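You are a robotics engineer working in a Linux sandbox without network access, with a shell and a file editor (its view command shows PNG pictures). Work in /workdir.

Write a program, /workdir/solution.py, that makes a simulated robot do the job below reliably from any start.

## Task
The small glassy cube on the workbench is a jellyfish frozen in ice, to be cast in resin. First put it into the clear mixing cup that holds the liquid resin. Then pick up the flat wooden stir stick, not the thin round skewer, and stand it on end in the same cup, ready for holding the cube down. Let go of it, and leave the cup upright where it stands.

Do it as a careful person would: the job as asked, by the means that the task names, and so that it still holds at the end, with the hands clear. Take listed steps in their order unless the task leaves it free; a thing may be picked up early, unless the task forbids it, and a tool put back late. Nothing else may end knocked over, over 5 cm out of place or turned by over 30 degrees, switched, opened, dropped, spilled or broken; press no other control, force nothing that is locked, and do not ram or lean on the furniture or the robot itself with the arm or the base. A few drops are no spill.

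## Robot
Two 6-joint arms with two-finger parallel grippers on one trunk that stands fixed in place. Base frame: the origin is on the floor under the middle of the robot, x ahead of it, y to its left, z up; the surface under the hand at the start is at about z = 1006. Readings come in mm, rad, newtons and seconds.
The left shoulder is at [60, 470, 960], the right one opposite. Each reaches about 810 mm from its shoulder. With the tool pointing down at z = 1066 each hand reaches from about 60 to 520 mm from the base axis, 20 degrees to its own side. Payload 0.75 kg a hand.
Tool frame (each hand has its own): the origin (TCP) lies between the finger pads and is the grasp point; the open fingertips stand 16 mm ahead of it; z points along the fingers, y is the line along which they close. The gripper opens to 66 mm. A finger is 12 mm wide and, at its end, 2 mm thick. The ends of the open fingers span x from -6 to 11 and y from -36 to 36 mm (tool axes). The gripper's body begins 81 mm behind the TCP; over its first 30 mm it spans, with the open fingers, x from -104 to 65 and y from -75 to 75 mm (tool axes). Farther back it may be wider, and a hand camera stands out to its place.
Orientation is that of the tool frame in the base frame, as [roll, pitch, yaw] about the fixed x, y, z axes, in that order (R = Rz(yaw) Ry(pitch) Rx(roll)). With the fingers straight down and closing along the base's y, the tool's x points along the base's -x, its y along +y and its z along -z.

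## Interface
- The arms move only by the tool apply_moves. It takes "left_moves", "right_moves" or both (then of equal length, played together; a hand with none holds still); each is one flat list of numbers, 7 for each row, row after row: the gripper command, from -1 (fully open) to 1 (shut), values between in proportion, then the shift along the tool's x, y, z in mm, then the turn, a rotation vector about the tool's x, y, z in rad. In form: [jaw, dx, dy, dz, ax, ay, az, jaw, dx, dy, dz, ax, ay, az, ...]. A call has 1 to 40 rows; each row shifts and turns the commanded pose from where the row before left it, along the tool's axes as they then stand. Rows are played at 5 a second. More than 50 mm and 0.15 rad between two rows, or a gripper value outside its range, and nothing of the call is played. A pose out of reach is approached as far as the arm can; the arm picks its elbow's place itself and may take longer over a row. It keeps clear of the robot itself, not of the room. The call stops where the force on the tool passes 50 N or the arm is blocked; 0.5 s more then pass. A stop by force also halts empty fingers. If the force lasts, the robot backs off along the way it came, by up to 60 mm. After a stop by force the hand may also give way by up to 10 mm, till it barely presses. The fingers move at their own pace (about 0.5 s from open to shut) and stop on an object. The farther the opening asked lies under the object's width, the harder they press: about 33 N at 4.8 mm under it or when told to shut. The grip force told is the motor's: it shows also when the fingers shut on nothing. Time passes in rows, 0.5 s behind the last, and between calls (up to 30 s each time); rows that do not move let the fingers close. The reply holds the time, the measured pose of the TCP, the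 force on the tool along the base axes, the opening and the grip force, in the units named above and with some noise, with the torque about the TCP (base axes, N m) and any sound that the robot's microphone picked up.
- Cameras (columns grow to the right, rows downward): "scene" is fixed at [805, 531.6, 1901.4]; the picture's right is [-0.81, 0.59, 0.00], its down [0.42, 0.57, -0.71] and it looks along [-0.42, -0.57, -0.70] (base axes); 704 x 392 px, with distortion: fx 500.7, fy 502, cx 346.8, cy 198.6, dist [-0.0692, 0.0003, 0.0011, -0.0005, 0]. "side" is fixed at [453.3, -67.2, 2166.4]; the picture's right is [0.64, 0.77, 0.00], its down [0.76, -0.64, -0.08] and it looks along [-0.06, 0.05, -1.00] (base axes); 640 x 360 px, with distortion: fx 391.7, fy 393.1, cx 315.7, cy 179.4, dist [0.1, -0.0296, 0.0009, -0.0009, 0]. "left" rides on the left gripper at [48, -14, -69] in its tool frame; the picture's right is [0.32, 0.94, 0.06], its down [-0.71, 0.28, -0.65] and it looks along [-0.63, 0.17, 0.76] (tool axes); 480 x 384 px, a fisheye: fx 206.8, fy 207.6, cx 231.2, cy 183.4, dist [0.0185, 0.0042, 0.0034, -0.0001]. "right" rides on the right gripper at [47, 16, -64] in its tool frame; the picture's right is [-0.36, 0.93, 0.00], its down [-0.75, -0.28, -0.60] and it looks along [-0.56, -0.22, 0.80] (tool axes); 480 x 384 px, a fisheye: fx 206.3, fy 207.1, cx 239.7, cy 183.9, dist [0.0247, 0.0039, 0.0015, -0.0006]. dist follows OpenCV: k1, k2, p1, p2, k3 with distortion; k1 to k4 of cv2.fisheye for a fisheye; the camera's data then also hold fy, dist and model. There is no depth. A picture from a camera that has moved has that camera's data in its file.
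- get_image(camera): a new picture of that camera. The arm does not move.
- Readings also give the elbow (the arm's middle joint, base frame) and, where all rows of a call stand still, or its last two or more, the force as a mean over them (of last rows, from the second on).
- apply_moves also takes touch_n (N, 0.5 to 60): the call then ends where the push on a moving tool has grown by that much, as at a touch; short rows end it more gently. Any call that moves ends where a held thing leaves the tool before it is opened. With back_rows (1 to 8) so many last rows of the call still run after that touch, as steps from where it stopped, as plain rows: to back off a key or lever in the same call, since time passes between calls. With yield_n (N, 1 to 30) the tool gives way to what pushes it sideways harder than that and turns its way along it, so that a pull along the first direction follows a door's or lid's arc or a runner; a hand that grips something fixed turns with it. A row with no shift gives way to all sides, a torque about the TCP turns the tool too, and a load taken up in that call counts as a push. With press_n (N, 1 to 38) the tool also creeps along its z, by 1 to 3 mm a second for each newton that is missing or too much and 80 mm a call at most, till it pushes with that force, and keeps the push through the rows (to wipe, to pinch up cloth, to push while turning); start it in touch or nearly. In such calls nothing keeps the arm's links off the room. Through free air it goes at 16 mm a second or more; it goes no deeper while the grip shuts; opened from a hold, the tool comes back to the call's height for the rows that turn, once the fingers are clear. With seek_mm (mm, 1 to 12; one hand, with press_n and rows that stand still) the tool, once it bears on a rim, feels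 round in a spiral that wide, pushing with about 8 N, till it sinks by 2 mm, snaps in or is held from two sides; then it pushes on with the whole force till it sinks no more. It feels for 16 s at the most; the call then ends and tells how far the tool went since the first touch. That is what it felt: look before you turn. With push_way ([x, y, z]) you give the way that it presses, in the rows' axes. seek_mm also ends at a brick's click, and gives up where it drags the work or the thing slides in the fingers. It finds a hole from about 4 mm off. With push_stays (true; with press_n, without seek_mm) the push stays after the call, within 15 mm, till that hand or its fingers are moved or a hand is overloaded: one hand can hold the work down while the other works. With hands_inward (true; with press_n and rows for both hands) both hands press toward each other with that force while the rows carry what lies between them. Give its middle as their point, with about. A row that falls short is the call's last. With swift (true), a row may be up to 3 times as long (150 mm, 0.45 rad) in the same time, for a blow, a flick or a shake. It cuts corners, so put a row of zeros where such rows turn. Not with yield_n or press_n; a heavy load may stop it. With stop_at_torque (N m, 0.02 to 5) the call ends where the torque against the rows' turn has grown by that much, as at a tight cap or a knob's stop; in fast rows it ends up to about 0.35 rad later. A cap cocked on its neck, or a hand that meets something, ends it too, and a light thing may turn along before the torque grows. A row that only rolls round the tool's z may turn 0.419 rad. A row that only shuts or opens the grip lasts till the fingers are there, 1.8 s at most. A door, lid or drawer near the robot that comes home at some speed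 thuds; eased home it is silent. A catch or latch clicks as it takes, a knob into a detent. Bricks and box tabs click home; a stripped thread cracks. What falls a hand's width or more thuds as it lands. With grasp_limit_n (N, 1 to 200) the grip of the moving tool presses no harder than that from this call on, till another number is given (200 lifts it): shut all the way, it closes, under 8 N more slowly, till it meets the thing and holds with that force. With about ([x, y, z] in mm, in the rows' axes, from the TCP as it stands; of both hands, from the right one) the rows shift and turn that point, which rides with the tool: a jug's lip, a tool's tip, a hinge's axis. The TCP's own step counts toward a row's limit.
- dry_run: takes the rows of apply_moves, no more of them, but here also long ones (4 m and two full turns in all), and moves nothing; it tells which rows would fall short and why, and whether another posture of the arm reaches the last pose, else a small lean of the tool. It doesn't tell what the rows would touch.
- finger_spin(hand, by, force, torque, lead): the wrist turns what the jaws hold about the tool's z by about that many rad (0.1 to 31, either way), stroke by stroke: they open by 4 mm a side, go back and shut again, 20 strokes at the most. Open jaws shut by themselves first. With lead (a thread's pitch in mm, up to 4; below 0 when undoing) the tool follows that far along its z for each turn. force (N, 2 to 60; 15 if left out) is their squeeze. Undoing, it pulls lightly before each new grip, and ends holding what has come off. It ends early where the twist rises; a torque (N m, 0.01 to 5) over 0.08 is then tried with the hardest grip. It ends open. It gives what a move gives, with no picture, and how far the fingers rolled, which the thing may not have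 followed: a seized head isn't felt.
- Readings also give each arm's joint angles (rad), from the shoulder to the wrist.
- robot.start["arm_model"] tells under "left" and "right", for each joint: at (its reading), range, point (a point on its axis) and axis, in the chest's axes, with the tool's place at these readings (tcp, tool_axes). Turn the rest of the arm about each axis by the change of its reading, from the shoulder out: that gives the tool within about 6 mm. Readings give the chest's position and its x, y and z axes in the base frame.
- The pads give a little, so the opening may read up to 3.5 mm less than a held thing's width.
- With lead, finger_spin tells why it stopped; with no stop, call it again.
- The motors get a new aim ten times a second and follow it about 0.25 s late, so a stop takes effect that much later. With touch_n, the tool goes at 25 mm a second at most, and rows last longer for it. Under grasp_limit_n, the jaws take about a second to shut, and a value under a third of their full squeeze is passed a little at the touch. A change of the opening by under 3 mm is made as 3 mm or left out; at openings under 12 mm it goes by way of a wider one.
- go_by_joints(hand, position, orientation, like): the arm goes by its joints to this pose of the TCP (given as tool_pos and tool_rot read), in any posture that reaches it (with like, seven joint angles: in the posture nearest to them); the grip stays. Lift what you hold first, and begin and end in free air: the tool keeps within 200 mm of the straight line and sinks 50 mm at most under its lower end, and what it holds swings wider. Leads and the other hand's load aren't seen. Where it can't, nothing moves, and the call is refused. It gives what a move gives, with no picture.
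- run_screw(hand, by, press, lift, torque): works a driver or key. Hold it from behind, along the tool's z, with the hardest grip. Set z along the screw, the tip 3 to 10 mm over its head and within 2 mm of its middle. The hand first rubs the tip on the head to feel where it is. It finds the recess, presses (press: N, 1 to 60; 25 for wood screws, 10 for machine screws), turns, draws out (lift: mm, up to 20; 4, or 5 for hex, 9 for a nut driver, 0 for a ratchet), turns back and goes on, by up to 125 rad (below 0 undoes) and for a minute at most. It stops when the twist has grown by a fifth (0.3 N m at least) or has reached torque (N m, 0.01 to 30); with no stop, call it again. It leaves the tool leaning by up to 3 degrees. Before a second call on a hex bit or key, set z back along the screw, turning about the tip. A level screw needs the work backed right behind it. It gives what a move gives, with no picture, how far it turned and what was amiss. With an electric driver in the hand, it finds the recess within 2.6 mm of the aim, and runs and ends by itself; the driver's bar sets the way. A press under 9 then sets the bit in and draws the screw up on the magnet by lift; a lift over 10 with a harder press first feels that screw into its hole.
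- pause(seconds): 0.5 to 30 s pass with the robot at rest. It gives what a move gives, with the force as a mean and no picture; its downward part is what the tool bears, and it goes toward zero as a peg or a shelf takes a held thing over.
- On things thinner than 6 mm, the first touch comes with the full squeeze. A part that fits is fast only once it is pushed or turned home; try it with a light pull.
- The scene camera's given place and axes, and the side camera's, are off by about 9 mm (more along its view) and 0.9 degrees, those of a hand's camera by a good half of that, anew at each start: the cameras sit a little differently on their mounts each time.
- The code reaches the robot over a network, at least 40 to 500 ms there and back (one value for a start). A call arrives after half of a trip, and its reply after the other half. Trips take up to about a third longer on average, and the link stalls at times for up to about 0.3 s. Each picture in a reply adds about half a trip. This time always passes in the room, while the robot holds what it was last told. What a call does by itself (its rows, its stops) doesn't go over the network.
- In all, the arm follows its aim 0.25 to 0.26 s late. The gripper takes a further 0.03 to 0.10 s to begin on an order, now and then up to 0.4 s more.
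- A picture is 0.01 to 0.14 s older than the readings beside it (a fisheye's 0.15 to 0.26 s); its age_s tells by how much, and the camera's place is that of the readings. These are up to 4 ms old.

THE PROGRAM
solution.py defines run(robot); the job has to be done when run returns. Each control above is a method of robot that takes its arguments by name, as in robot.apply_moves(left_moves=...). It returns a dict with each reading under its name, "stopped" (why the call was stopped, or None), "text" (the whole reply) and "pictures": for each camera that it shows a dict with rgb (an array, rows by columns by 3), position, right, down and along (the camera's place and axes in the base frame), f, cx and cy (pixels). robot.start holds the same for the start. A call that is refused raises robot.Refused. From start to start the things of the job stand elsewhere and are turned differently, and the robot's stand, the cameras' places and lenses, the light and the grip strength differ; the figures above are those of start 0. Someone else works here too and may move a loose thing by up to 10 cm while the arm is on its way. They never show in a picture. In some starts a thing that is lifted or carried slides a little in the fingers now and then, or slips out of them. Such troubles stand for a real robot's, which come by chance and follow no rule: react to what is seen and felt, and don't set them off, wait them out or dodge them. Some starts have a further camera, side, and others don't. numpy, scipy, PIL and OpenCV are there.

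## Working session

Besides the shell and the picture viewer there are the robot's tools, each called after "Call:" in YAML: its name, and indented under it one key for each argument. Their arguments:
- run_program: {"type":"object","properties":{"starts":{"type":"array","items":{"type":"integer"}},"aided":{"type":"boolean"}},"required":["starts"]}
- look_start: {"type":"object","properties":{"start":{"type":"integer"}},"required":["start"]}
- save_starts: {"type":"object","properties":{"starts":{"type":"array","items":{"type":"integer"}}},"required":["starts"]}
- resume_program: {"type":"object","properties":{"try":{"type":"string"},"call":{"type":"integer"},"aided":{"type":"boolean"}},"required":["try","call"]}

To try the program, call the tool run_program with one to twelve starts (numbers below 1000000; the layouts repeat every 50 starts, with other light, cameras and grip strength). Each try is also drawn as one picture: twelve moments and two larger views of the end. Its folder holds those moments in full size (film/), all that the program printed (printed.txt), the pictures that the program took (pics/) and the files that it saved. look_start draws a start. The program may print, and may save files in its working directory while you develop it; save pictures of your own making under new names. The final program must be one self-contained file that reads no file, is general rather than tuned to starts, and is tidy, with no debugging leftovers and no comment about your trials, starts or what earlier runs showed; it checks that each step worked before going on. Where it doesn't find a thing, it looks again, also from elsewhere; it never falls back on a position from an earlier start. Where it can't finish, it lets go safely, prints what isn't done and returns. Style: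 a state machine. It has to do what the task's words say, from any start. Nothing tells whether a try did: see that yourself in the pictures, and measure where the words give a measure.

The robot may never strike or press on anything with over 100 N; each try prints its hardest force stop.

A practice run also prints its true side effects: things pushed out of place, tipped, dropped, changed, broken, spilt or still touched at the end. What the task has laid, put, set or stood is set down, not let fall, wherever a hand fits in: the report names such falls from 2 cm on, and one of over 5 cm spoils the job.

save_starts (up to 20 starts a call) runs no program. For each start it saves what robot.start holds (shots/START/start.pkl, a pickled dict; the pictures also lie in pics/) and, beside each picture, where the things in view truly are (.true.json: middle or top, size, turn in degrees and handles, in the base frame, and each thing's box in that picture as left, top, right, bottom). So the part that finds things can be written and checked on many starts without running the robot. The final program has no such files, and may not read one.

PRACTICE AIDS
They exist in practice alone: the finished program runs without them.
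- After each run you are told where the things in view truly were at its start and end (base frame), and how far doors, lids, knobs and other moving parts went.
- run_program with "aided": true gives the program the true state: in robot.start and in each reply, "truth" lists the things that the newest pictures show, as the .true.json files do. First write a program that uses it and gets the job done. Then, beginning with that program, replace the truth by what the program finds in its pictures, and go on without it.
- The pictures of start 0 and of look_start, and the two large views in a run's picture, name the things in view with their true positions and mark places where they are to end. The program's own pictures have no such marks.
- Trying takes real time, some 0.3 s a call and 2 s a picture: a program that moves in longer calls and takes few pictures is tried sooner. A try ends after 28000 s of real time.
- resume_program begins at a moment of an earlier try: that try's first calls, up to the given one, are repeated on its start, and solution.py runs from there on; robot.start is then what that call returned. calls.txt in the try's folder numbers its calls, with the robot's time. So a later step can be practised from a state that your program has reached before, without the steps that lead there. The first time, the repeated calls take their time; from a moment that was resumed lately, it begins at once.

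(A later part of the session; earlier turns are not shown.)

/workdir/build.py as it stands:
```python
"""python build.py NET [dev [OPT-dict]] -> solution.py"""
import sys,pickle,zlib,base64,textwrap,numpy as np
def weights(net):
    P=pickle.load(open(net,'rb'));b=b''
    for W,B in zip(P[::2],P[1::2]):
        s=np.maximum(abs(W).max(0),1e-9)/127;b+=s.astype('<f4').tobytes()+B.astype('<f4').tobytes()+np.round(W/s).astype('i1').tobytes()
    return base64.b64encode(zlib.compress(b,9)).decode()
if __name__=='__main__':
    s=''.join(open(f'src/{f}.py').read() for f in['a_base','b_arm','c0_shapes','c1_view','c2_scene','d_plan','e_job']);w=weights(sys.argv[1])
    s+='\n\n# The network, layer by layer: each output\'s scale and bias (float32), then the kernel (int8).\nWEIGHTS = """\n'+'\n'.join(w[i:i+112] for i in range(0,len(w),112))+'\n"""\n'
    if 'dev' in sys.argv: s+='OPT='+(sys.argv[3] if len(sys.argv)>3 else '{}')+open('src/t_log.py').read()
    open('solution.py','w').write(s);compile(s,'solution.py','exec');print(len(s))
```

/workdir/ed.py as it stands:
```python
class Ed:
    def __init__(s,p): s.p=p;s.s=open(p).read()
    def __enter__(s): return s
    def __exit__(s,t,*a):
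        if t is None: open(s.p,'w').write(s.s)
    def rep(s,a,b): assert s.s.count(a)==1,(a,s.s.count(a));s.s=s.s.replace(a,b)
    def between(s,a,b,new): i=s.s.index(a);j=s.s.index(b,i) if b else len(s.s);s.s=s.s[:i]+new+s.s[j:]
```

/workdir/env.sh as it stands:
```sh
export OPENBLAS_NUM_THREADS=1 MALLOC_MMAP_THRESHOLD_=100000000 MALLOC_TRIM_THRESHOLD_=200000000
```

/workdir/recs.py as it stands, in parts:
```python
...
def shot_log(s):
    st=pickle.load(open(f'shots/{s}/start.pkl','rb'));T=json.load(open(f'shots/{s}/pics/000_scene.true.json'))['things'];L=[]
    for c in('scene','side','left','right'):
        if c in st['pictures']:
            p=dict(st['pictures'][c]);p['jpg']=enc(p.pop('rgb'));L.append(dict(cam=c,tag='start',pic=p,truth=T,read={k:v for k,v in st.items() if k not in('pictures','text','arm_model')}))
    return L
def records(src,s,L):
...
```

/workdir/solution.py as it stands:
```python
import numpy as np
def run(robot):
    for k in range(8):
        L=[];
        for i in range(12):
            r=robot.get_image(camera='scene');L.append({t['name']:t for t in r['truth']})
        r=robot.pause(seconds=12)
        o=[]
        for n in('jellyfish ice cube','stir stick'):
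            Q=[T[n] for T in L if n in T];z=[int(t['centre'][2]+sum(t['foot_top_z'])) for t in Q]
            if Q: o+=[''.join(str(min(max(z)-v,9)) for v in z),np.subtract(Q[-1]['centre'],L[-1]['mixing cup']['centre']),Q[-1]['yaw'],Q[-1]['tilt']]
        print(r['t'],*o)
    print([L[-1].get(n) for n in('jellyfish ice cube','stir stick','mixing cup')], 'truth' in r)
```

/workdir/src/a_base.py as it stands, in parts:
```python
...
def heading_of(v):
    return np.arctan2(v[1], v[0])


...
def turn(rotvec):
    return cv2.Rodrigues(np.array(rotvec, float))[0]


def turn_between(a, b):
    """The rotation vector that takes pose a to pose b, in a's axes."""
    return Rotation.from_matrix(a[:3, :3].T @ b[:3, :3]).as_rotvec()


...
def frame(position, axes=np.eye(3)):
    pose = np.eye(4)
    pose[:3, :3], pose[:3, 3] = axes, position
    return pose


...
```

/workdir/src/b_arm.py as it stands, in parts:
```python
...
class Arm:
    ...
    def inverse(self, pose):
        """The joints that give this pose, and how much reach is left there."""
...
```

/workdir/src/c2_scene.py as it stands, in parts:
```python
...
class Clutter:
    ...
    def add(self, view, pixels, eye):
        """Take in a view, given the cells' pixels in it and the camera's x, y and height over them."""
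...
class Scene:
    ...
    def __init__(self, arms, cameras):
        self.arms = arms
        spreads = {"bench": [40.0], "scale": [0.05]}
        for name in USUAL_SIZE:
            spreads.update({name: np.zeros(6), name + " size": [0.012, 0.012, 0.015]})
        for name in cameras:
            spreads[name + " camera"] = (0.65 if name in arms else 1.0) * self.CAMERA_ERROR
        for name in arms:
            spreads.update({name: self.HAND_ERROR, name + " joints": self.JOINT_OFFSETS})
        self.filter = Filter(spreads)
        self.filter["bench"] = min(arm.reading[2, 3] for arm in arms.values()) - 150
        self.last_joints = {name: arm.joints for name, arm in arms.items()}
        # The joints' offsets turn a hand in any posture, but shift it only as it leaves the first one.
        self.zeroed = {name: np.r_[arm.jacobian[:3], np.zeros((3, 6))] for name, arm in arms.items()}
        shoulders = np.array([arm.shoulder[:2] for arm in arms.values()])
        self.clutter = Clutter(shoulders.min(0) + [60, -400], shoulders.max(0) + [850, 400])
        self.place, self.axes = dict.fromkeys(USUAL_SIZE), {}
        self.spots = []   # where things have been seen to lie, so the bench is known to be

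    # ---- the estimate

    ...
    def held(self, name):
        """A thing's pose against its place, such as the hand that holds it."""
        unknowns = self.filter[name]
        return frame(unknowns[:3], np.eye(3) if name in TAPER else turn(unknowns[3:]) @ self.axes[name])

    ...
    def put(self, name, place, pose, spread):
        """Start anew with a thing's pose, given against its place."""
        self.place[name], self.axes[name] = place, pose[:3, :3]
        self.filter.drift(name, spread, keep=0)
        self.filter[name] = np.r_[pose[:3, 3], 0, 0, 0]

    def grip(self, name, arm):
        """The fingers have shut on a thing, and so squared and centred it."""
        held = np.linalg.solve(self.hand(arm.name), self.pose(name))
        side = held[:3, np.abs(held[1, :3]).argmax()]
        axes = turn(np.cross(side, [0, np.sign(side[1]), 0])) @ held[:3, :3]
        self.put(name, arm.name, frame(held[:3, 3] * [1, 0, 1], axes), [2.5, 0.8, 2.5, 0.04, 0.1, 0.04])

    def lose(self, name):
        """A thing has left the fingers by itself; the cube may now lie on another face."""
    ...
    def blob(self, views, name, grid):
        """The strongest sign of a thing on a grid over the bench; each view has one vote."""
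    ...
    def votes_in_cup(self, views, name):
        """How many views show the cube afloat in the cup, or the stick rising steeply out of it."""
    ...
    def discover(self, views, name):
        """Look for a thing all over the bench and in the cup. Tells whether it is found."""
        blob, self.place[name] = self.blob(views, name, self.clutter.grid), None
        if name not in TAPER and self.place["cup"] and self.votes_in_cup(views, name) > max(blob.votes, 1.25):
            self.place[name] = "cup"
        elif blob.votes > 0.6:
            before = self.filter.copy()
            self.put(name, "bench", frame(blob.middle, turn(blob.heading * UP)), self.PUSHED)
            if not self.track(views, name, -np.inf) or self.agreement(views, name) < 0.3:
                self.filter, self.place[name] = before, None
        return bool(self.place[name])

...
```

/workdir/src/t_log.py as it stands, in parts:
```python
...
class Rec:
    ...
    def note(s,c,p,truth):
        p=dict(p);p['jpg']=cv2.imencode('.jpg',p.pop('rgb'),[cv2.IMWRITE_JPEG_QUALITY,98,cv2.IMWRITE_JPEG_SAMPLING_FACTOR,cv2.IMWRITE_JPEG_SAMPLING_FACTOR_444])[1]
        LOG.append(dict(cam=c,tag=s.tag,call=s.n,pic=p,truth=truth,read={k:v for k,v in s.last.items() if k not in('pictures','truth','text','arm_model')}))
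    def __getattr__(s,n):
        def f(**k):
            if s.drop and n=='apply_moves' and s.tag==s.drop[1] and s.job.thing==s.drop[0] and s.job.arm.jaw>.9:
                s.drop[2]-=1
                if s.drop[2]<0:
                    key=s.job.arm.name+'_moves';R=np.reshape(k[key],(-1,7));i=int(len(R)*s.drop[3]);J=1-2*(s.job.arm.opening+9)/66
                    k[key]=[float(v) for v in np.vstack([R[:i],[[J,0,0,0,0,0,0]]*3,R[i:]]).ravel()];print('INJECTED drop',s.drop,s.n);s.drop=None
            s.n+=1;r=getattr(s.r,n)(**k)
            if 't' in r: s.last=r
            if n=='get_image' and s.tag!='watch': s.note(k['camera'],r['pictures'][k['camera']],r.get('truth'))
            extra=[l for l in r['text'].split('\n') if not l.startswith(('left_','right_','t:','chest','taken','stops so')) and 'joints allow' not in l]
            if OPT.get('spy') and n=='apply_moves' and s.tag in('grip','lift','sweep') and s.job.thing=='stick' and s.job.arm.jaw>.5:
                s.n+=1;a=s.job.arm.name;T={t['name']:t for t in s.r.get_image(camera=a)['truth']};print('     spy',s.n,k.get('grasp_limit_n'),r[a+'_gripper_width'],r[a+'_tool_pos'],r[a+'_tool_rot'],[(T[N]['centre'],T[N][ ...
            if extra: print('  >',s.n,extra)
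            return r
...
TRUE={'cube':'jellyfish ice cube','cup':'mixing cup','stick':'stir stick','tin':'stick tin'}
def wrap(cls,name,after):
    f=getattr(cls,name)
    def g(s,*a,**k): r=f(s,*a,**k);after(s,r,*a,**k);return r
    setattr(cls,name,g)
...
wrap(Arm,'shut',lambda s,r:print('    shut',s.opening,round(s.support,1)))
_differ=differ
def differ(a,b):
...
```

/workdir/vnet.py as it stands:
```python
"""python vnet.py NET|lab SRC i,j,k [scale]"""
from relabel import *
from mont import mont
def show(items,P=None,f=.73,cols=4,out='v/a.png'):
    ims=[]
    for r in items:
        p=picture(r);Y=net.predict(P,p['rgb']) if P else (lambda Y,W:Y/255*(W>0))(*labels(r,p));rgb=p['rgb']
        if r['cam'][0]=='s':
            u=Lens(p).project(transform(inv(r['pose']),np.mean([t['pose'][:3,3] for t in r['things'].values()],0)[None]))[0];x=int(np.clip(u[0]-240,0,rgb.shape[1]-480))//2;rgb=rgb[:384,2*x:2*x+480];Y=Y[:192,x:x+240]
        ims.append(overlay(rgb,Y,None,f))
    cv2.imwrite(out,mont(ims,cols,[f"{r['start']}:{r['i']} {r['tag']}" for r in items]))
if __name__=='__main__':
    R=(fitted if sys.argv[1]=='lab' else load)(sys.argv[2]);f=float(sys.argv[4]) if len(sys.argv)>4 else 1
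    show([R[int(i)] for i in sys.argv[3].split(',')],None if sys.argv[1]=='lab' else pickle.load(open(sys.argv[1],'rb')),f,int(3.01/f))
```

```bash
cd /workdir && . ./env.sh && python - <<'E'
from ed import Ed
with Ed('recs.py') as e:
    e.between('def sources():','def picture','''def runlog(src): return pickle.load(open(src+'/log.pkl','rb'))
def usable(src):
    if src[5:8]<'009' or src[5:8] in('014','015'): return False
    if src[5:8]<'018': return True
    L=runlog(src);return len(L)>6 and L[0]['read']['t']==0 and L[-1]['truth'] is not None
def sources():
    R=[d[:-8] for d in sorted(glob.glob('runs/*/log.pkl')) if usable(d[:-8])];ran={int(d.split('start')[1]) for d in R}
    return R+[f'shots/{s}' for s in sorted(map(int,os.listdir('shots'))) if s not in ran]
def load(src):
    if src.startswith('shots'): s=int(src[6:]);return records(src,s,shot_log(s))
    s=int(src.split('start')[1]);L=runlog(src)
    if os.path.exists(f'shots/{s}'): L=shot_log(s)+[l for l in L if l['tag']!='start' or 'call' not in l or l['call']>0]
    return records(src,s,L)
''')
E
ls runs | cut -c1-3 | uniq -c | tr '\n' ' '; python - <<'E'
import pickle,glob
for d in ['runs/009*','runs/013*','runs/016*','runs/017*','runs/018*','runs/020*']:
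    f=sorted(glob.glob(d+'/log.pkl'))
    if f: L=pickle.load(open(f[0],'rb'));print(f[0],len(L),[(l['tag'],l['cam'],l.get('call')) for l in L[:6]])
E
cat relabel.py label.py; python vnet.py nets/r2.pkl runs/027_start209 36,37,38,42,43,44,47,50,62
```

```text
      1 003       2 004       1 005       1 006       1 007       2 008       2 009       6 010      12 011      12 012      12 013       1 014       1 015       3 019       4 020       1 021       1 022       1 023      12 024       1 025       1 026      12 027 runs/009_start58/log.pkl 56 [('survey', 'left', None), ('survey', 'right', None), ('survey', 'scene', None), ('survey', 'side', None), ('view', 'left', None), ('view', 'left', None)]
runs/013_start24/log.pkl 65 [('survey', 'left', None), ('survey', 'right', None), ('survey', 'scene', None), ('survey', 'side', None), ('view', 'left', None), ('view', 'right', None)]
runs/020_start208/log.pkl 48 [('start', 'scene', 0), ('start', 'right', 0), ('start', 'left', 0), ('start', 'side', 0), ('withdraw', 'scene', 6), ('withdraw', 'side', 7)]
"""python relabel.py NET [pack] [src...]: refit cameras/hands to the net's masks, with the truth as prior."""
from label import *
import net
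from types import SimpleNamespace as NS
from multiprocessing import Pool
RAW=int(os.environ.get('RAW',1))
MODEL=pickle.load(open('shots/0/start.pkl','rb'))['arm_model']
class Known(Scene):
    def fix(s,g,v,sd): s.filter.drift(g,sd,0);s.filter[g]=v
    def measure(s,f,groups,target,sd):
        v,J=s.filter.linearise(f,groups);s.filter=s.filter.updated(Measurement(target-v+J@s.filter.mean,J,np.diag(np.ones(len(v))*sd**2)))
    def raw(s,view,name,R=2.5):
        o=next(s.outlines(view,name));N=outward_normals(o.pixels);t=np.arange(-R-1.25,R+1.3,.25);U=o.pixels[:,None]+t[:,None]*N[:,None];pr=sample(view.lab,U)
        d=np.linalg.norm(pr[:,8:]-pr[:,:-8],axis=2);d=(d+np.roll(d,1,0)+np.roll(d,-1,0))/3;k=d.argmax(1);e=t[4:-4][k]
        ok=(k>0)&(k<d.shape[1]-1)&(d.max(1)>.06)&(d.max(1)>1.8*d.min(1))&(view.read('clear',U).min(1)>.9)
        if name!='tin': ok&=view.read('tin',U).max(1)<.4
        if name in('stick','tin'): ok&=view.read('cup',U).max(1)<.4
        if name!='cube': ok&=view.read('cube',U).max(1)<.4
        return o,N,e,ok
    def raw_update(s,view,names):
        prior=s.filter
        for R in(2.5,2,1.5):
            rows=[]
            for n in names:
                o,N,e,ok=s.raw(view,n,R)
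                if ok.sum()<8 or cv2.contourArea(np.float32(o.pixels))/cv2.arcLength(np.float32(o.pixels),True)<2: continue
                J=np.einsum('ni,nij->nj',N,o.slopes)[ok];var=(.4**2+({'cube':.4,'cup':1.}.get(n,.25)*o.pixels_per_mm[ok])**2)*(1+(2.5*e[ok]/R)**2)*max(ok.sum()/30,1)
                rows.append((e[ok]+J@s.filter.mean,J,np.diag(var)+.03))
            if not rows: break
            s.filter=prior.updated(Measurement(np.concatenate([r[0] for r in rows]),np.vstack([r[1] for r in rows]),linalg.block_diag(*[r[2] for r in rows])))
def make_view(r,P):
    p=picture(r);v=View(r['cam'],p,dict(zip(CH,cv2.split(net.predict(P,p['rgb'])))));x=np.log(cv2.GaussianBlur(p['rgb'].astype('f4'),(0,0),.7)/level_of(p['rgb'])+1.)*2
    v.lab=cv2.transform(x,np.float32([[.33,.34,.33],[1.3,0,-1.3],[.6,-1.2,.6]]));return v
def refit(src,P):
    R=load(src);arms={}
    for r in R:
        if r['cam'] in r['hands'] and r['cam'] not in arms: a=arms[r['cam']]=Arm(NS(start=dict(r['read'],arm_model=MODEL,pictures={r['cam']:r['pic']})),r['cam']);a.take(R[0]['read'])
    S=Known(arms,{r['cam'] for r in R});st=R[0]['start'];S.fix('bench',R[-1]['bench'],.25);S.fix('scale',0,0);last={}
    for n,t in R[-1]['things'].items():
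        size=t['size'].copy()
        if n=='stick': size[2]=USUAL_SIZE[n][2]*size[0]/205
        S.fix(n+' size',np.log(size/USUAL_SIZE[n]),np.minimum(.25/size,.02))
    for r in R:
        c=r['cam']
        if(st,c) in MNT: S.fix(c+' camera',MNT[st,c],0)
        if(st,c) in FIX: M=inv(campose(r['pic']))@r['pose'];S.fix(c+' camera',np.r_[M[:3,3],turn_between(np.eye(4),M)],[1,1,2,.001,.001,.001])
    def guess(v):
        C=v.pose
        if v.camera in arms: a=arms[v.camera];B=a.bracket;H=C@inv(B);e=(a.slopes(a.inverse(H)[0])-S.zeroed[a.name])@S.filter[a.name+' joints'];C=frame(H[:3,3]+e[:3],turn(e[3:])@H[:3,:3])@B
        return C@motion(S.filter[v.camera+' camera'])
    for _,G in itertools.groupby(R,lambda r:r['read']['t']):
        G=list(G);V=[make_view(r,P) for r in G]
        for a,arm in arms.items():
            q=arm.joints;arm.take(G[0]['read']);ch=min(.14+.35*np.linalg.norm(arm.joints-q),.8);S.filter.drift(a,ch*S.HAND_ERROR,np.sqrt(1-ch*ch))
        names=[]
        for n in('tin','stick','cube','cup'):
            if n not in G[-1]['things']: continue
            t=G[-1]['things'][n];T=t['truth'];key=(t['place'],*T['centre'],T['yaw']);c=np.array(T['centre']);fresh=any(g['things'][n]['fresh'] for g in G if n in g['things'])
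            if t['place']=='bench':
                if last.get(n)!=key: S.put(n,'bench',frame(c*[1,1,0],t['pose'][:3,:3]),[.3,.3,0,0,0,.006])
            elif t['place'] in arms:
                if last[n][0]!=t['place']: S.put(n,t['place'],inv(arms[t['place']].reading)@t['pose'],[5,1.,5,.04,.1,.04])
                S.filter.drift(n,[.7,.1,.7,.004,.02,.004] if n=='cube' else [4,.3,4,.004,.05,.004])
                if fresh: S.measure(lambda:S.pose(n)[:3,3],[n,t['place']],c,.4)
                if n=='stick':
                    S.measure(lambda:transform(inv(S.held(n)),np.array([7.5,0,15]))[1:],[n],np.zeros(2),1.5)
                    if fresh: S.measure(lambda:np.ptp(transform(S.pose(n),SHAPES[n]*S.size(n))[:,2:],axis=0),[n,t['place']],np.diff(T['foot_top_z']),2.5)
            elif n=='stick' and t['place']=='cup':
                lean=np.arccos(min((np.diff(T['foot_top_z'])[0]-2.5)/t['size'][0],1));best=[];L=t['size'][0]
                if last[n][0]!='cup' or abs(np.subtract(last[n][1:],key[1:])).max()>2:
                    W=V+[make_view(r,P) for r in R[G[-1]['i']+1:] if abs(np.subtract(r['things'][n]['truth']['centre'],c)).max()<3]
                    for q in(0,2):
                        A=turn((np.radians(T['yaw'])+q*np.pi/2)*UP)@turn([0,lean-np.pi/2,0]);X=c+np.linspace(.2,.48,8)[:,None]*L*A[:,0]
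                        best.append((sum(sample(cv2.dilate(v.masks[n],np.ones((5,5))),v.lens.project(transform(inv(guess(v)),X))[None]/2).mean() for v in W),q,A))
                    b=max(best,key=lambda b:b[0]);G[0]['note']=([round(float(b[0]),1) for b in best],np.degrees(lean).round(),T['tilt'])
                    S.put(n,'cup',frame(c-(S.bench+S.size(n)[2]/2)*UP,b[2]),[.5,.5,.5,.05,.05,.05]);sl=S.filter.slots[n][3:];S.filter.covariance[np.ix_(sl,sl)]+=.3**2*np.outer(b[2][:,0],b[2][:,0])
                S.filter.drift(n,[.3,.3,.3,.006,.006,.02])
            else: last[n]=key;continue
            last[n]=key;names.append(n)
        order=sorted(zip(G,V),key=lambda x:x[0]['cam'] in arms)
        for r,v in order:
            r['fit']={}
            if r['cam'] in arms and not r['own'] and r['hands'][r['cam']]['force']<3: S.filter=S.align(v,'fingers',S.filter).filter
            todo=sorted(names,key=lambda n:-v.compare(n,S.silhouette(v,n))[0]*{'tin':1.,'stick':.9,'cube':.95,'cup':.8}[n])
            for n in todo+todo:
                if r['fit'].get(n,(0,0,0,0))[3] or v.compare(n,S.silhouette(v,n))[0]<.08: continue
                f=S.align(v,n,S.filter);ok=f.overlap>(.45 if S.place[n]=='bench' else .3) and f.filter.strain<40;r['fit'][n]=(f.share,f.overlap,f.filter.strain,ok)
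                if ok: S.filter=f.filter
            if RAW: S.raw_update(v,[n for n,f in r['fit'].items() if f[3] and n!='cup'])
        for r,v in order:
            r['pose']=S.camera(v);f=v.lens.focal[0];r['things']={n:dict(t) for n,t in G[-1]['things'].items()};r['resid']={}
            for a in arms:
                J=np.c_[np.eye(6),arms[a].jacobian-S.zeroed[a]];sl=np.r_[S.filter.slots[a],S.filter.slots[a+' joints']]
                r['hands'][a]=dict(r['hands'][a],pose=S.hand(a),error=J@S.filter.mean[sl],cov=J@S.filter.covariance[np.ix_(sl,sl)]@J.T)
            sd=np.sqrt(np.trace(r['hands'][r['cam']]['cov'][3:,3:])/3) if r['cam'] in arms else 0;r['band']=(0,0) if sd<.011 else(2*sd,3)
            for n in names:
                o=next(S.outlines(v,n));w=v.read('clear',o.pixels[None])[0]+1e-3;J=np.einsum('ni,nij->nj',outward_normals(o.pixels),o.slopes);px=np.sqrt(np.average((J@S.filter.covariance*J).sum(1),weights=w))
                r['things'][n].update(pose=S.pose(n),size=S.size(n),known=True,band=(0,0) if px<1.3 else(2*px/f,0),px=px,match=v.compare(n,o.pixels))
                if px<1.3:
                    o,N,e,ok=S.raw(v,n,3);X=transform(inv(r['pose'])@S.pose(n),SHAPES[n]*S.size(n));loc=v.lens.outline(X)@SHAPES[n]
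                    if len(loc)==len(e): r['resid'][n]=np.c_[loc,np.where(ok,e,np.nan),v.edges(n,o.pixels,N,4)[0],o.pixels_per_mm].astype('f4')
    return R
def job(src):
    R=refit(src,P);name=src.replace('/','_')
    pickle.dump([dict(r,pic={k:v for k,v in r['pic'].items() if k!='jpg'}) for r in R],open(f'fits/{name}.pkl','wb'))
    if 'pack' in sys.argv: pickle.dump([pack(r) for r in R],open(f'data/{name}.pkl','wb'))
def fitted(src):
    R=pickle.load(open(f"fits/{src.replace('/','_')}.pkl",'rb'))
    for r,q in zip(R,load(src)): r['pic']=q['pic']
    return R
if __name__=='__main__':
    P=pickle.load(open(sys.argv[1],'rb'));os.makedirs('fits',exist_ok=True)
    with Pool(2) as p: p.map(job,[a for a in sys.argv[2:] if '/' in a] or sources(),1)
"""Targets and weights (half resolution) for one record."""
from recs import *
from net import CH,level_of
IX={n:i for i,n in enumerate(CH)};_R={}
def rays(lens):
    k=tuple(lens.focal)+tuple(lens.centre)
    if k not in _R:
        if len(_R)>8: _R.clear()
        w,h=lens.extent//2;U=np.stack(np.meshgrid(np.arange(w),np.arange(h)),-1).reshape(-1,2)*2+.5;q=(U-lens.centre)/lens.focal
        def mk(q):
            if not lens.fisheye: return unit(np.c_[q,np.ones(len(q))])
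            a=np.linalg.norm(q,axis=1)+1e-9;return np.c_[q*(np.sin(a)/a)[:,None],np.cos(a)]
        for _ in range(9): q=q+.8*(U-lens.project(1000*mk(q)))/lens.focal
        _R[k]=mk(q).reshape(h,w,3).astype('f4')
    return _R[k]
def hit_planes(D,N,b):
    """first hit of rays from the origin with {N x<=b}"""
    lo=np.zeros(D.shape[:2],'f4');hi=np.full(D.shape[:2],1e6,'f4')
    for n,c in zip(np.float32(N),np.float32(b)):
        d=D@n+np.float32(1e-9);t=c/d;lo=np.maximum(lo,np.where(d<0,t,0));hi=np.minimum(hi,np.where(d>0,t,np.float32(1e6)))
    return np.where(lo<hi,lo,np.float32(1e6))
def hit_box(D,T,lo,hi):
    N=np.r_[T[:3,:3].T,-T[:3,:3].T];return hit_planes(D,N,np.r_[hi,-np.array(lo)]+N@T[:3,3])
def hit_hull(D,P):
    from scipy.spatial import ConvexHull
    E=np.unique(ConvexHull(P).equations.round(4),axis=0);return hit_planes(D,E[:,:3],-E[:,3])
def hit_capsule(D,a,b,r):
    a=np.float32(a);v=np.float32(b-a);dv=D@v;da=D@a;s=np.clip((da*dv-a@v)/(v@v-dv*dv+1e-3),0,1);t=da+s*dv
    d2=a@a+2*s*(a@v)+s*s*(v@v)-t*t;return np.where((d2<r*r)&(t>r),t,np.float32(1e6))
def fill(U,shape,grow=1):
    """anti-aliased polygon, grown by `grow` full-resolution px"""
    h,w=shape;out=np.zeros((h,w),'f4');V=(np.clip(U,-3000,3000)+.5)/2
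    x0,y0=np.maximum(np.floor(V.min(0))-3,0).astype(int);x1,y1=np.minimum(np.ceil(V.max(0))+3,[w,h]).astype(int)
    if x1<=x0 or y1<=y0: return out
    m=np.zeros(((y1-y0)*8,(x1-x0)*8),'u1');cv2.fillPoly(m,[np.int32(np.round(((V-[x0,y0])*8-.5)*16))],255,cv2.LINE_8,4)
    if grow: m=cv2.dilate(m,np.uint8(np.hypot(*np.mgrid[-4:5,-4:5])<=4*grow-.3))
    out[y0:y1,x0:x1]=cv2.resize(cv2.blur(m,(9,9)),(x1-x0,y1-y0),interpolation=cv2.INTER_AREA)/255;return out
def sil(lens,P,shape,grow=1):
    if unit(P)[:,2].max()<(.1 if lens.fisheye else .6): return np.zeros(shape,'f4')
    Q=lens.outline(P,1.)@P
    if len(Q)>=160:
        ax=unit(unit(Q).mean(0));A=np.r_[Q,P];r=unit(np.array([ax[2],0,-ax[0]]));u=unit(A);fl=u@np.c_[r,np.cross(ax,r)]/np.maximum(u@ax,.02)[:,None]
        if(u@ax).min()>.05:
            hv=cv2.convexHull(np.float32(100*fl[len(Q):]),returnPoints=False).ravel()+len(Q);k=np.r_[:len(Q),hv];f=fl[k]-fl[k].mean(0);Q=A[k[np.argsort(np.arctan2(f[:,1],f[:,0]))]]
    return fill(lens.project(Q),shape,grow)
def dist_out(m): return 2*np.minimum(cv2.distanceTransform(np.uint8(m<.5),cv2.DIST_L2,3),1e4)
def grow(m,px): return dist_out(m.astype('f4'))<=px
def edge(m): return np.maximum(dist_out(m),dist_out(1-m))
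def finger_parts(w,s):
    P=finger_wedge(0,1);E=P[:4]+(P[4:]-P[:4])*np.array([1.82,1.33,1.82,1.33])[:,None]
    K=np.array([[x,20.25+10*np.cos(t),-47.5+10*np.sin(t)] for x in(-24,24) for t in np.arange(12)*np.pi/6]);B=np.array([[x,y,z] for x in(-17,20.4) for y in(8,26.4) for z in(-55,-85)])
    return [(Q+[0,w/2,0])*[1,s,1] for Q in(np.r_[P,E],K,B)]
def robot_core(D,C,h,own):
    T=C@h['pose'];w=h['opening']/2;p=lambda x:transform(C,x);wrist=transform(T,np.array([0,0,-200.]))
    d=[hit_capsule(D,p(h['shoulder']),p(h['elbow']),35),hit_box(D,T,(-25,-73,-103),(25,73,-80))]
    if not own: d+=[hit_capsule(D,p(h['elbow']),wrist,45),hit_capsule(D,wrist,transform(T,np.array([0,0,-110.])),40),hit_box(D,T,(-104,-21,-140),(30,21,-97))]
    if not own: d+=[hit_box(D,T,(-14,lo,-78),(17,hi,-40)) for lo,hi in((w+10,w+27),(-w-27,-w-10))]
    if not own: d+=[hit_box(D,T,(-15,lo,-50),(18,hi,16)) for lo,hi in((w,w+20),(-w-20,-w))]
    return np.min(d,0)<1e5
def robot_depth(D,C,h,own):
    T=C@h['pose'];w=h['opening']/2;p=lambda x:transform(C,x);wrist=transform(T,np.array([0,0,-200.]))
    d=[hit_capsule(D,p(h['shoulder']),p(h['elbow']),55),hit_capsule(D,p(h['shoulder']),p(h['shoulder']-[0,0,50]),85),hit_box(D,T,(-38,-88,-112),(38,88,-70))]
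    if not own: d+=[hit_capsule(D,p(h['elbow']),wrist,65),hit_capsule(D,wrist,transform(T,np.array([0,0,-110.])),58),hit_box(D,T,(-115,-35,-150),(72,35,-85)),hit_box(D,T,(25,-35,-90),(72,35,-50))]
    if not own: d+=[hit_box(D,T,(-30,lo,-100),(30,hi,22)) for lo,hi in((w-5,w+40),(-w-40,-w+5))]
    return np.min(d,0)
def labels(r,pic=None):
    pic=pic or picture(r);lens=Lens(pic);D=rays(lens);sh=D.shape[:2];C=inv(r['pose']);f=lens.focal[0];rough=r['band'][0]>0
    Y=np.zeros(sh+(8,),'f4');W=np.ones(sh+(8,),'f4');small=cv2.resize(pic['rgb'],sh[::-1],interpolation=cv2.INTER_AREA).astype('f4');lev=level_of(pic['rgb']);g=small.mean(2)/lev
    depth=np.min([robot_depth(D,C,h,a==r['cam']) for a,h in r['hands'].items()],0);hull=depth<1e5
    dark=np.clip((.6-g)/.15+.5,0,1)*(small.max(2)-small.min(2)<.25*small.max(2)+14);hid=hull*dark;sure=np.any([robot_core(D,C,h,a==r['cam']) for a,h in r['hands'].items()],0);wh=np.where(hull,np.where((hid>.1)&~sure|(hid<.9)&sure&(g<.75),0,.2),1).astype('f4');core=np.zeros(sh,'f4');border=np.zeros(sh,bool)
    if r['cam'] in r['hands']:
        h=r['hands'][r['cam']];T=C@h['pose'];ang=np.arccos(np.clip(D[...,2],-1,1));top=np.zeros(sh,bool);top[:sh[0]//2]=1
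        B=np.int32(ang*200);m=np.bincount(B[top],g[top],400)/np.maximum(np.bincount(B[top],minlength=400),1);k=200+np.argmax((m[198:358]+m[197:357]-m[201:361]-m[202:362])*(m[203:363]<.1)*(m[203:363]>0))
        if m[k+3]<.1: border=B>=k
        tips=np.zeros(sh,bool)
        for s in(-1,1):
            P=finger_wedge(h['opening'],s)
            for k,Q in enumerate(finger_parts(h['opening'],s)):
                Q=transform(T,Q);m=sil(lens,Q,sh);core=np.maximum(core,m);depth=np.minimum(depth,np.where(m>.3,50,1e6) if k else cv2.erode(hit_hull(D,Q),np.ones((3,3))))
            tips|=grow(sil(lens,transform(T,np.r_[P[:4],P[:4]+(P[4:]-P[:4])*.7]),sh),10)
        if r['own']:
            hid=np.where(tips,core,np.maximum(hid,core));wh[core>.5]=.25;wh[edge(core)<5]*=.3;wh[tips]=1
        else:
            near=edge(core)<28;hid=np.where(near,dark,np.maximum(hid,core));wh[near]=.03;depth[near]=50;core=core*~near
        hid[border]=1;wh[border]=.3;depth[border]=0;wh[edge(border.astype('f4'))<4]*=.2
    S={};Z={}
    for n,t in r['things'].items():
        T=C@t['pose'];c=T[:3,3]
        if t['known']: S[n]=sil(lens,transform(T,SHAPES[n]*t['size']),sh);Z[n]=np.minimum(cv2.erode(hit_box(D,T,-t['size']/2,t['size']/2),np.ones((5,5))),np.linalg.norm(c)+120)
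        else: S[n]=np.float32(D@unit(c)>np.sqrt(max(1-((t['size'].max()*(.8 if n!='stick' else .53))/np.linalg.norm(c))**2,0)));Z[n]=np.linalg.norm(c)+60
    for n in('cube','stick','cup','mouth','tin'):
        b='cup' if n=='mouth' else n;i=IX[n]
        if b not in r['things']: W[...,i]=0;continue
        t=r['things'][b];T=C@t['pose'];d=np.linalg.norm(T[:3,3]);m=S[b] if n==b else sil(lens,transform(T,SHAPES[n]*t['size']),sh)
        bd=t.get('band',r['band']);band=f*(bd[0]+bd[1]/max(d-t['size'].max()/3,60))
        if n=='cube' and t['place']=='cup':
            a=np.arccos(np.clip(D@unit(T[:3,3]),-1,1));m=np.float32(a*f<f*13/d-band);Y[...,i]=m;W[...,i]=np.maximum(m*.5,(a*f>f*45/d+band))
        elif not t['known']: W[...,i]=~grow(m,band+3)
        else:
            Y[...,i]=m
            if n!='tin' and 'tin' in S: W[...,i]=np.where((S['tin']>.5)&(Z['tin']<Z[b])&grow(m,6),.2,1)
            if band: W[...,i]=np.where(edge(m)>band,1,.03+.03*m)
            if n in('cube','stick') and t['place']!='bench':
                cu=r['things']['cup'];P=transform(t['pose'],SHAPES[n]*t['size']);low=P[P[:,2].argmin()]-cu['pose'][:3,3]
                if np.hypot(*low[:2])<55 and low[2]<.3*cu['size'][2]:
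                    liquid=sil(lens,transform(C@cu['pose'],np.r_[ring(.4,-.5),ring(.48,.25)]*cu['size']),sh);W[...,i]*=np.where(grow(liquid,band+1),.0 if band else .03,1)
        if n==b and t['known'] and not band:
            front=(m>.1)&(Z[b]<depth-3);wh[front&(hid>.1)]=0
        W[...,i]*=np.where(grow((hid>.4)&(depth<Z[b]+3),2),np.where(grow(m,band+25),0,.3),1)
    Y[...,IX['hidden']]=hid;W[...,IX['hidden']]=wh
    # clutter footprints, 15 mm over the bench
    Dw=D@np.float32(r['pose'][:3,:3].T);tt=(r['bench']+15-r['pose'][2,3])/np.minimum(Dw[...,2],-1e-3);X=r['pose'][:2,3]+tt[...,None]*Dw[...,:2];seen=(Dw[...,2]<-.12)&(tt<1800)&(tt>0)
    G=np.zeros((500,800),'u1');gp=lambda p:np.int32(np.round([(p[...,1]+1000)/2.5,p[...,0]/2.5])).T
    names=[t['name'] for t in r['clutter']]
    if 'tongs' in names and names.count('spare mixing cup')==2 and 'blue dye bottle' in names:
        P=np.vstack([ring(120,0)+t['pose'][:3,3] for t in r['things'].values() if t['place']=='bench']+[ring(30+t['size'][0]/2,0)+t['centre'] for t in r['clutter'] if t['name'] in('tongs','sanding block','spare mixing cup','blue dye bottle','hard felt polishing block')])
        cv2.fillConvexPoly(G,cv2.convexHull(gp(P)),1)
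    zone=seen&(sample(G,np.stack([(X[...,1]+1000)/2.5,X[...,0]/2.5],-1))>0);low=np.zeros(sh,'f4');tall=low.copy();wl=np.ones(sh,'f4')
    for t in r['clutter']:
        n=t['name'];a=np.array(t['size'])/2
        if n.endswith('cap') or 'skewer' in n or np.linalg.norm(np.array(t['centre'][:2])-[450,0])>900: continue
        L=(X-t['centre'][:2])@turn(np.radians(t['yaw'])*UP)[:2,:2]
        e=np.hypot(L[...,0],L[...,1])-a[0] if any(k in n for k in('cup','bottle','beaker')) else np.maximum(abs(L[...,0])-a[0],abs(L[...,1])-a[1])
        if n=='tongs':
            box=seen&(e<14+14*np.hypot(Dw[...,0],Dw[...,1])/np.maximum(-Dw[...,2],.1))
            if box.any():
                q=np.log((small[...,0]+6)/(small[...,1]+6));red=box&(q-np.percentile(q[box],25)>.42)
                hinge=box&(e<4)&(g<.55)&grow(red,4)
                k=int(np.clip(f*12/np.median(tt[box]),1,15))|1;m=cv2.morphologyEx(np.uint8(red|hinge),cv2.MORPH_CLOSE,cv2.getStructuringElement(cv2.MORPH_ELLIPSE,(k,k)))>0
                low=np.maximum(low,m);wl[seen&(e<3)&~m]=.1
        elif a[2]>20: tall=np.maximum(tall,seen&(e<0))
        else: low=np.maximum(low,seen&(e<0))
        zone|=seen&(e<12)
    for n,m,w in(('low',low,wl),('tall',tall,1)):
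        w=w*(zone&~grow((hid>.4)&(depth<tt),3))
        for b,t in r['things'].items():
            if b=='tin' or t['place']!='bench' or b=='cube': w=w*np.where(S[b]>.5,np.where(grow(m,6),0,1),1)
        if rough: w=w*0
        Y[...,IX[n]]=m;W[...,IX[n]]=w
    return np.uint8(Y*255+.5),np.uint8(W*255+.5)
COL=np.array([[255,255,0],[0,255,0],[255,0,0],[255,0,255],[0,165,255],[255,255,255],[0,0,255],[0,255,255]])
def overlay(rgb,Y,W=None,f=1):
    im=cv2.resize(np.uint8(255*(rgb[...,::-1]/255)**.75),None,fx=f,fy=f,interpolation=cv2.INTER_CUBIC if f>1 else cv2.INTER_AREA)
    for i in range(8):
        for A,th,k in((W,.02,.35),(Y,.5,1)):
            if A is None: continue
            m=cv2.resize(np.float32(A[...,i]),im.shape[1::-1])>th;e=m&~(cv2.erode(np.uint8(m),cv2.getStructuringElement(cv2.MORPH_CROSS,(3,3)))>0);im[e]=k*COL[i]+(1-k)*im[e]
    return im
def pack(r):
    pic=picture(r);Y,W=labels(r,pic);spots=[]
    for i in range(8):
        m=(Y[...,i]>128)&(W[...,i]>100)
        if i==5: m=(Y[...,i]>60)&(Y[...,i]<200)&(W[...,i]==255)
        if m.sum()>3: p=np.argwhere(m)[:,::-1]*2;spots.append((i,p[np.random.randint(len(p),size=12)]))
    return dict(jpg=r['pic']['jpg'],lab=zlib.compress(np.stack([Y[...,:4],Y[...,4:],W[...,:4],W[...,4:]]).tobytes(),3),shape=Y.shape[:2],spots=spots,level=level_of(pic['rgb']),rough=r['band'][0]>0,**{k:r[k] for k in('src','start','i','cam','tag')})
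if __name__=='__main__':
    from mont import mont
    R=load(sys.argv[1]);ims=[];t0=time.time()
    for i in map(int,sys.argv[2].split(',')):
        p=picture(R[i]);Y,W=labels(R[i],p);ims.append(overlay(p['rgb'],Y/255,W/255,700/p['rgb'].shape[1] if R[i]['cam'][0]=='s' else 1.02))
    print(time.time()-t0);cv2.imwrite('v/a.png',mont(ims,2))
```

View /workdir/v/a.png

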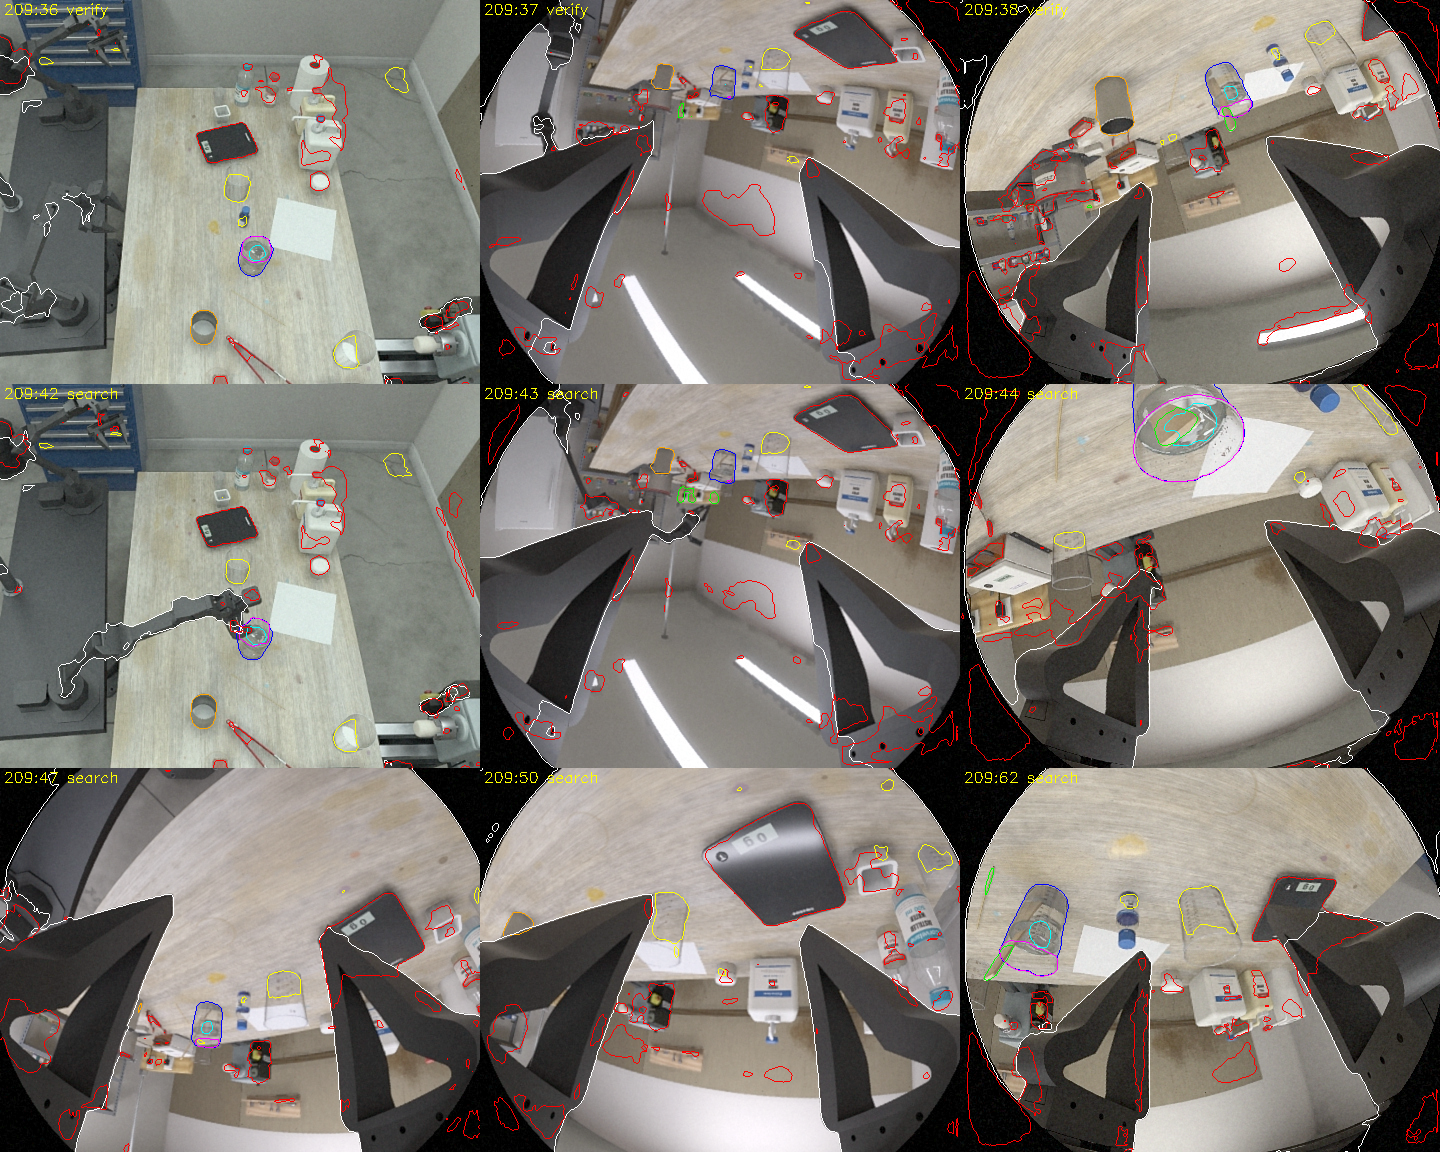

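```bash
cd /workdir && . ./env.sh && python - <<'E'
from ed import Ed
with Ed('src/c2_scene.py') as e:
    e.rep('''        if name not in TAPER and self.place["cup"] and self.votes_in_cup(views, name) > max(blob.votes, 1.25):
''','''        may_be_in_cup = name in self.handled and self.place["cup"]
        if may_be_in_cup and self.votes_in_cup(views, name) > max(blob.votes, 0.5) + 0.25:
''')
    e.rep('''        self.spots = []   # where things have been seen to lie, so the bench is known to be
''','''        self.spots = []        # where things have been seen to lie, so the bench is known to be
        self.handled = set()   # the things that have been in a hand
''')
    e.rep('''        self.put(name, arm.name, frame(held[:3, 3] * [1, 0, 1], axes), [2.5, 0.8, 2.5, 0.04, 0.1, 0.04])
''','''        self.put(name, arm.name, frame(held[:3, 3] * [1, 0, 1], axes), [2.5, 0.8, 2.5, 0.04, 0.1, 0.04])
        self.handled.add(name)
''')
E
for s in 204 212; do sed -n '/GRIP/,/VERIFY/p' runs/027_start$s/out.txt | head -17 | cut -c1-170; done; awk '/VERIFY/{f=1} f' runs/027_start210/out.txt | sed -n '/LIFT/,$p' | cut -c1-170; ls runs/027_start210/film; tail -45 runs/027_start210/calls.txt | head -22 | cut -c1-200
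```

```text
GRIP 19 t 31.6 cpu 6.3
    look 22 10 cube:M+9[ 0.8 -2.6 -0.9]
    grasp ('left', 21, 'tilt', 21, array([350.5, 186.7, 912.6]), 'changed', 1.1, 'tip', array([-1.8, -0.9,  0.3]), 'skew', 0.5)
    shut 47.2 6.7
LIFT 27 t 45.1 cpu 7.5
    look 38 13 cube:+069[ 1.6 -3.4 -1.7] held[10.3 -0.  17. ] pitch 19 cup:+981[ 2.  -3.6 -1.7] stick:+760[ 0.9 -2.4 -1.5] tin:+99.[ 0.6 -2.5 -3. ]
    delivery (20, [19, 19], 'off', 156)
CARRY 38 t 55.0 cpu 8.1
    look 43 16 cube:+649[ 1.8 -2.1 -3.3] held[10.4 -0.  17. ] pitch 19 cup:+978[ 1.3 -2.4 -1.6] stick:M+766[ -2.3 -10.2  -1.3] tin:+999[ 0.5 -1.4 -2.8]
    delivery (20, [19, 19], 'off', 26)
    look 49 19 cube:+559[ 1.8 -2.2 -2.3] held[10.4 -0.1 16.2] pitch 19 cup:+979[ 1.5 -2.1 -1.8] stick:+767[-0.8 -6.3 -1.4] tin:+999[ 0.4 -1.8 -2.8]
    delivery (20, [11, 11], 'off', 18)
INSERT 49 t 64.4 cpu 9.6
RETREAT 53 t 78.6 cpu 9.6
VERIFY 54 t 80.6 cpu 9.6
GRIP 70 t 100.4 cpu 11.8
    touched [ 0.3 -0.6 -0.5] 6.1
GRIP 19 t 28.6 cpu 5.0
    look 22 10 cube:+9[-2.2  7.  -0.5]
    grasp ('left', 41, 'tilt', 21, array([503.8, 204.8, 852.6]), 'changed', 8.7, 'tip', array([-1.2, -0.3,  0.6]), 'skew', -0.1)
    shut 42.2 1.2
LIFT 27 t 40.4 cpu 5.8
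    look 40 13 cube:+8.9[-1.   4.6 -0.6] held[ 8.4  0.  15.2] pitch 19 cup:+988[-0.4  0.7 -0.7] stick:+852[ 0.7  1.9 -0.3] tin:+998[ 0.1  0.7 -1. ]
    delivery (41, [53, 47], 'off', 328)
CARRY 40 t 50.8 cpu 6.7
    look 45 16 cube:+739[-0.8  1.1 -2.4] held[ 8.9  0.2 15.9] pitch 22 cup:+989[-0.6  0.7 -0.6] stick:+864[-0.2  2.3 -0.3] tin:+999[-0.1  1.4 -1. ]
    delivery (41, [50, 47], 'off', 41)
    look 50 19 cube:M+529[-1.5  2.2 -0.6] held[ 8.9  0.2 14.1] pitch 21 cup:+989[-1.   0.5 -0.2] stick:+754[-0.1  2.6  0. ] tin:+999[ 0.2  1.7 -0.7]
    delivery (42, [54, 51], 'off', 20)
INSERT 50 t 59.3 cpu 8.5
RETREAT 54 t 67.4 cpu 8.5
VERIFY 55 t 68.4 cpu 8.5
GRIP 71 t 87.3 cpu 10.3
    touched [ 0.8 -0.4 -0.8] 7.1
LIFT 86 t 122.8 cpu 9.8
    look 95 29 cup:+98.[-2.2 -0.8  0.6] stick:+549[-1.1 -1.5 -0.7] held[-60.    0.3  53. ] pitch -29 tin:+789[ 0.7 -2.  -0.7]
    delivery (14, [66, 66, 66, 66, 66, 66], 'off', 548)
CARRY 95 t 131.5 cpu 10.4
    look 100 32 cup:+989[-2.3 -0.6  0.9] stick:+7.9[ 0.  -1.   2.7] held[-59.9   0.1  52.6] pitch -29 tin:+989[ 0.7 -1.4 -0.5]
    delivery (10, [66, 66, 66, 66, 66, 66], 'off', 167)
    look 108 35 cup:+989[-1.6 -0.8  1.7] stick:+749[-0.2 -1.3  1.8] held[-60.1  -0.1  53.5] pitch -29 tin:+98.[ 0.6 -1.1  0.1]
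    delivery (7, [66, 66, 66, 66, 66, 66], 'off', 5)
INSERT 108 t 149.3 cpu 11.5
RETREAT 120 t 172.0 cpu 11.6
WATCH 123 t 181.4 cpu 11.7
 2.8/0.41 2.4/0.42 3.1/0.45 2.5/0.40 2.5/0.39VERIFY 135 t 199.0 cpu 11.7
    in cup cube 2.71 bench 0.94
    in cup stick 2.48 bench 0.98
    look 139 38 cube:D+ cup:+988[-2.3 -0.2  1.6] stick:D+ tin:+989[ 0.2 -1.7 -0. ]
CHOOSE 139 t 200.8 cpu 12.1
WITHDRAW 139 t 200.8 cpu 12.1
Done: put the cube into the cup
Done: stand the stir stick in the cup
WATCH cube 000000 [14.  3. 10.] foot 54.0 yaw -166.0 -166.0 tilt 3
WATCH stick 000000 [-32.  -3.  37.] foot 6.0 yaw -132.0 -132.0 tilt 113
00_0s.png
01_22s.png
02_40s.png
03_59s.png
04_75s.png
05_90s.png
06_118s.png
07_132s.png
08_150s.png
09_183s.png
10_193s.png
11_205s.png
101 144.9 s apply_moves
102 145.9 s apply_moves
103 147.0 s apply_moves
104 148.0 s apply_moves
105 149.3 s pause
106 149.6 s get_image
107 150.1 s get_image
108 150.6 s get_image
109 152.3 s apply_moves
110 153.3 s apply_moves
111 154.3 s apply_moves
112 155.3 s apply_moves
113 156.3 s apply_moves
114 158.7 s apply_moves
115 161.0 s apply_moves
116 163.0 s apply_moves
117 165.4 s apply_moves
118 168.0 s apply_moves
119 169.4 s apply_moves
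120 172.0 s apply_moves
121 174.2 s apply_moves
122 175.4 s apply_moves
```

```bash
cd /workdir && . ./env.sh && python - <<'E'
from ed import Ed
with Ed('src/t_log.py') as e:
    e.between("            if OPT.get('spy')","            if extra: print","""            if n=='apply_moves' and s.tag in OPT.get('spy',()):
                s.n+=1;a=s.job.arm.name;q=s.r.get_image(camera=a);s.note(a,q['pictures'][a],q['truth']);T={t['name']:t for t in q['truth']};print('     spy',s.n,r[a+'_gripper_width'],[(N[-5:],*map(int,T[N]['centre']),int(T[N]['yaw']),T[N]['tilt'],int(T[N]['foot_top_z'][0])) for N in(TRUE[s.job.thing],'mixing cup' if s.tag in('insert','retreat') else 'stick tin') if N in T])
""")
    e.rep("_differ=differ","""def closed(s,r,p,step=10):
    if s.robot.tag=='insert':
        A=turn(heading_of(p[:3,3]-s.shoulder)*UP);print('    miss (out,left,up)',(s.pose-p)[:3,3]@A,57*(p[:3,:3]@turn_between(p,s.pose))@A,'lag',(s.aim-s.reading)[:3,3]@A,1e3*(s.inverse(s.aim)[0]-s.joints),round(s.support))
wrap(Arm,'close_in',closed)
_differ=differ""")
E
python build.py nets/r2.pkl dev "dict(noside=1,spy=['insert','retreat'])"
```

```text
338649
```

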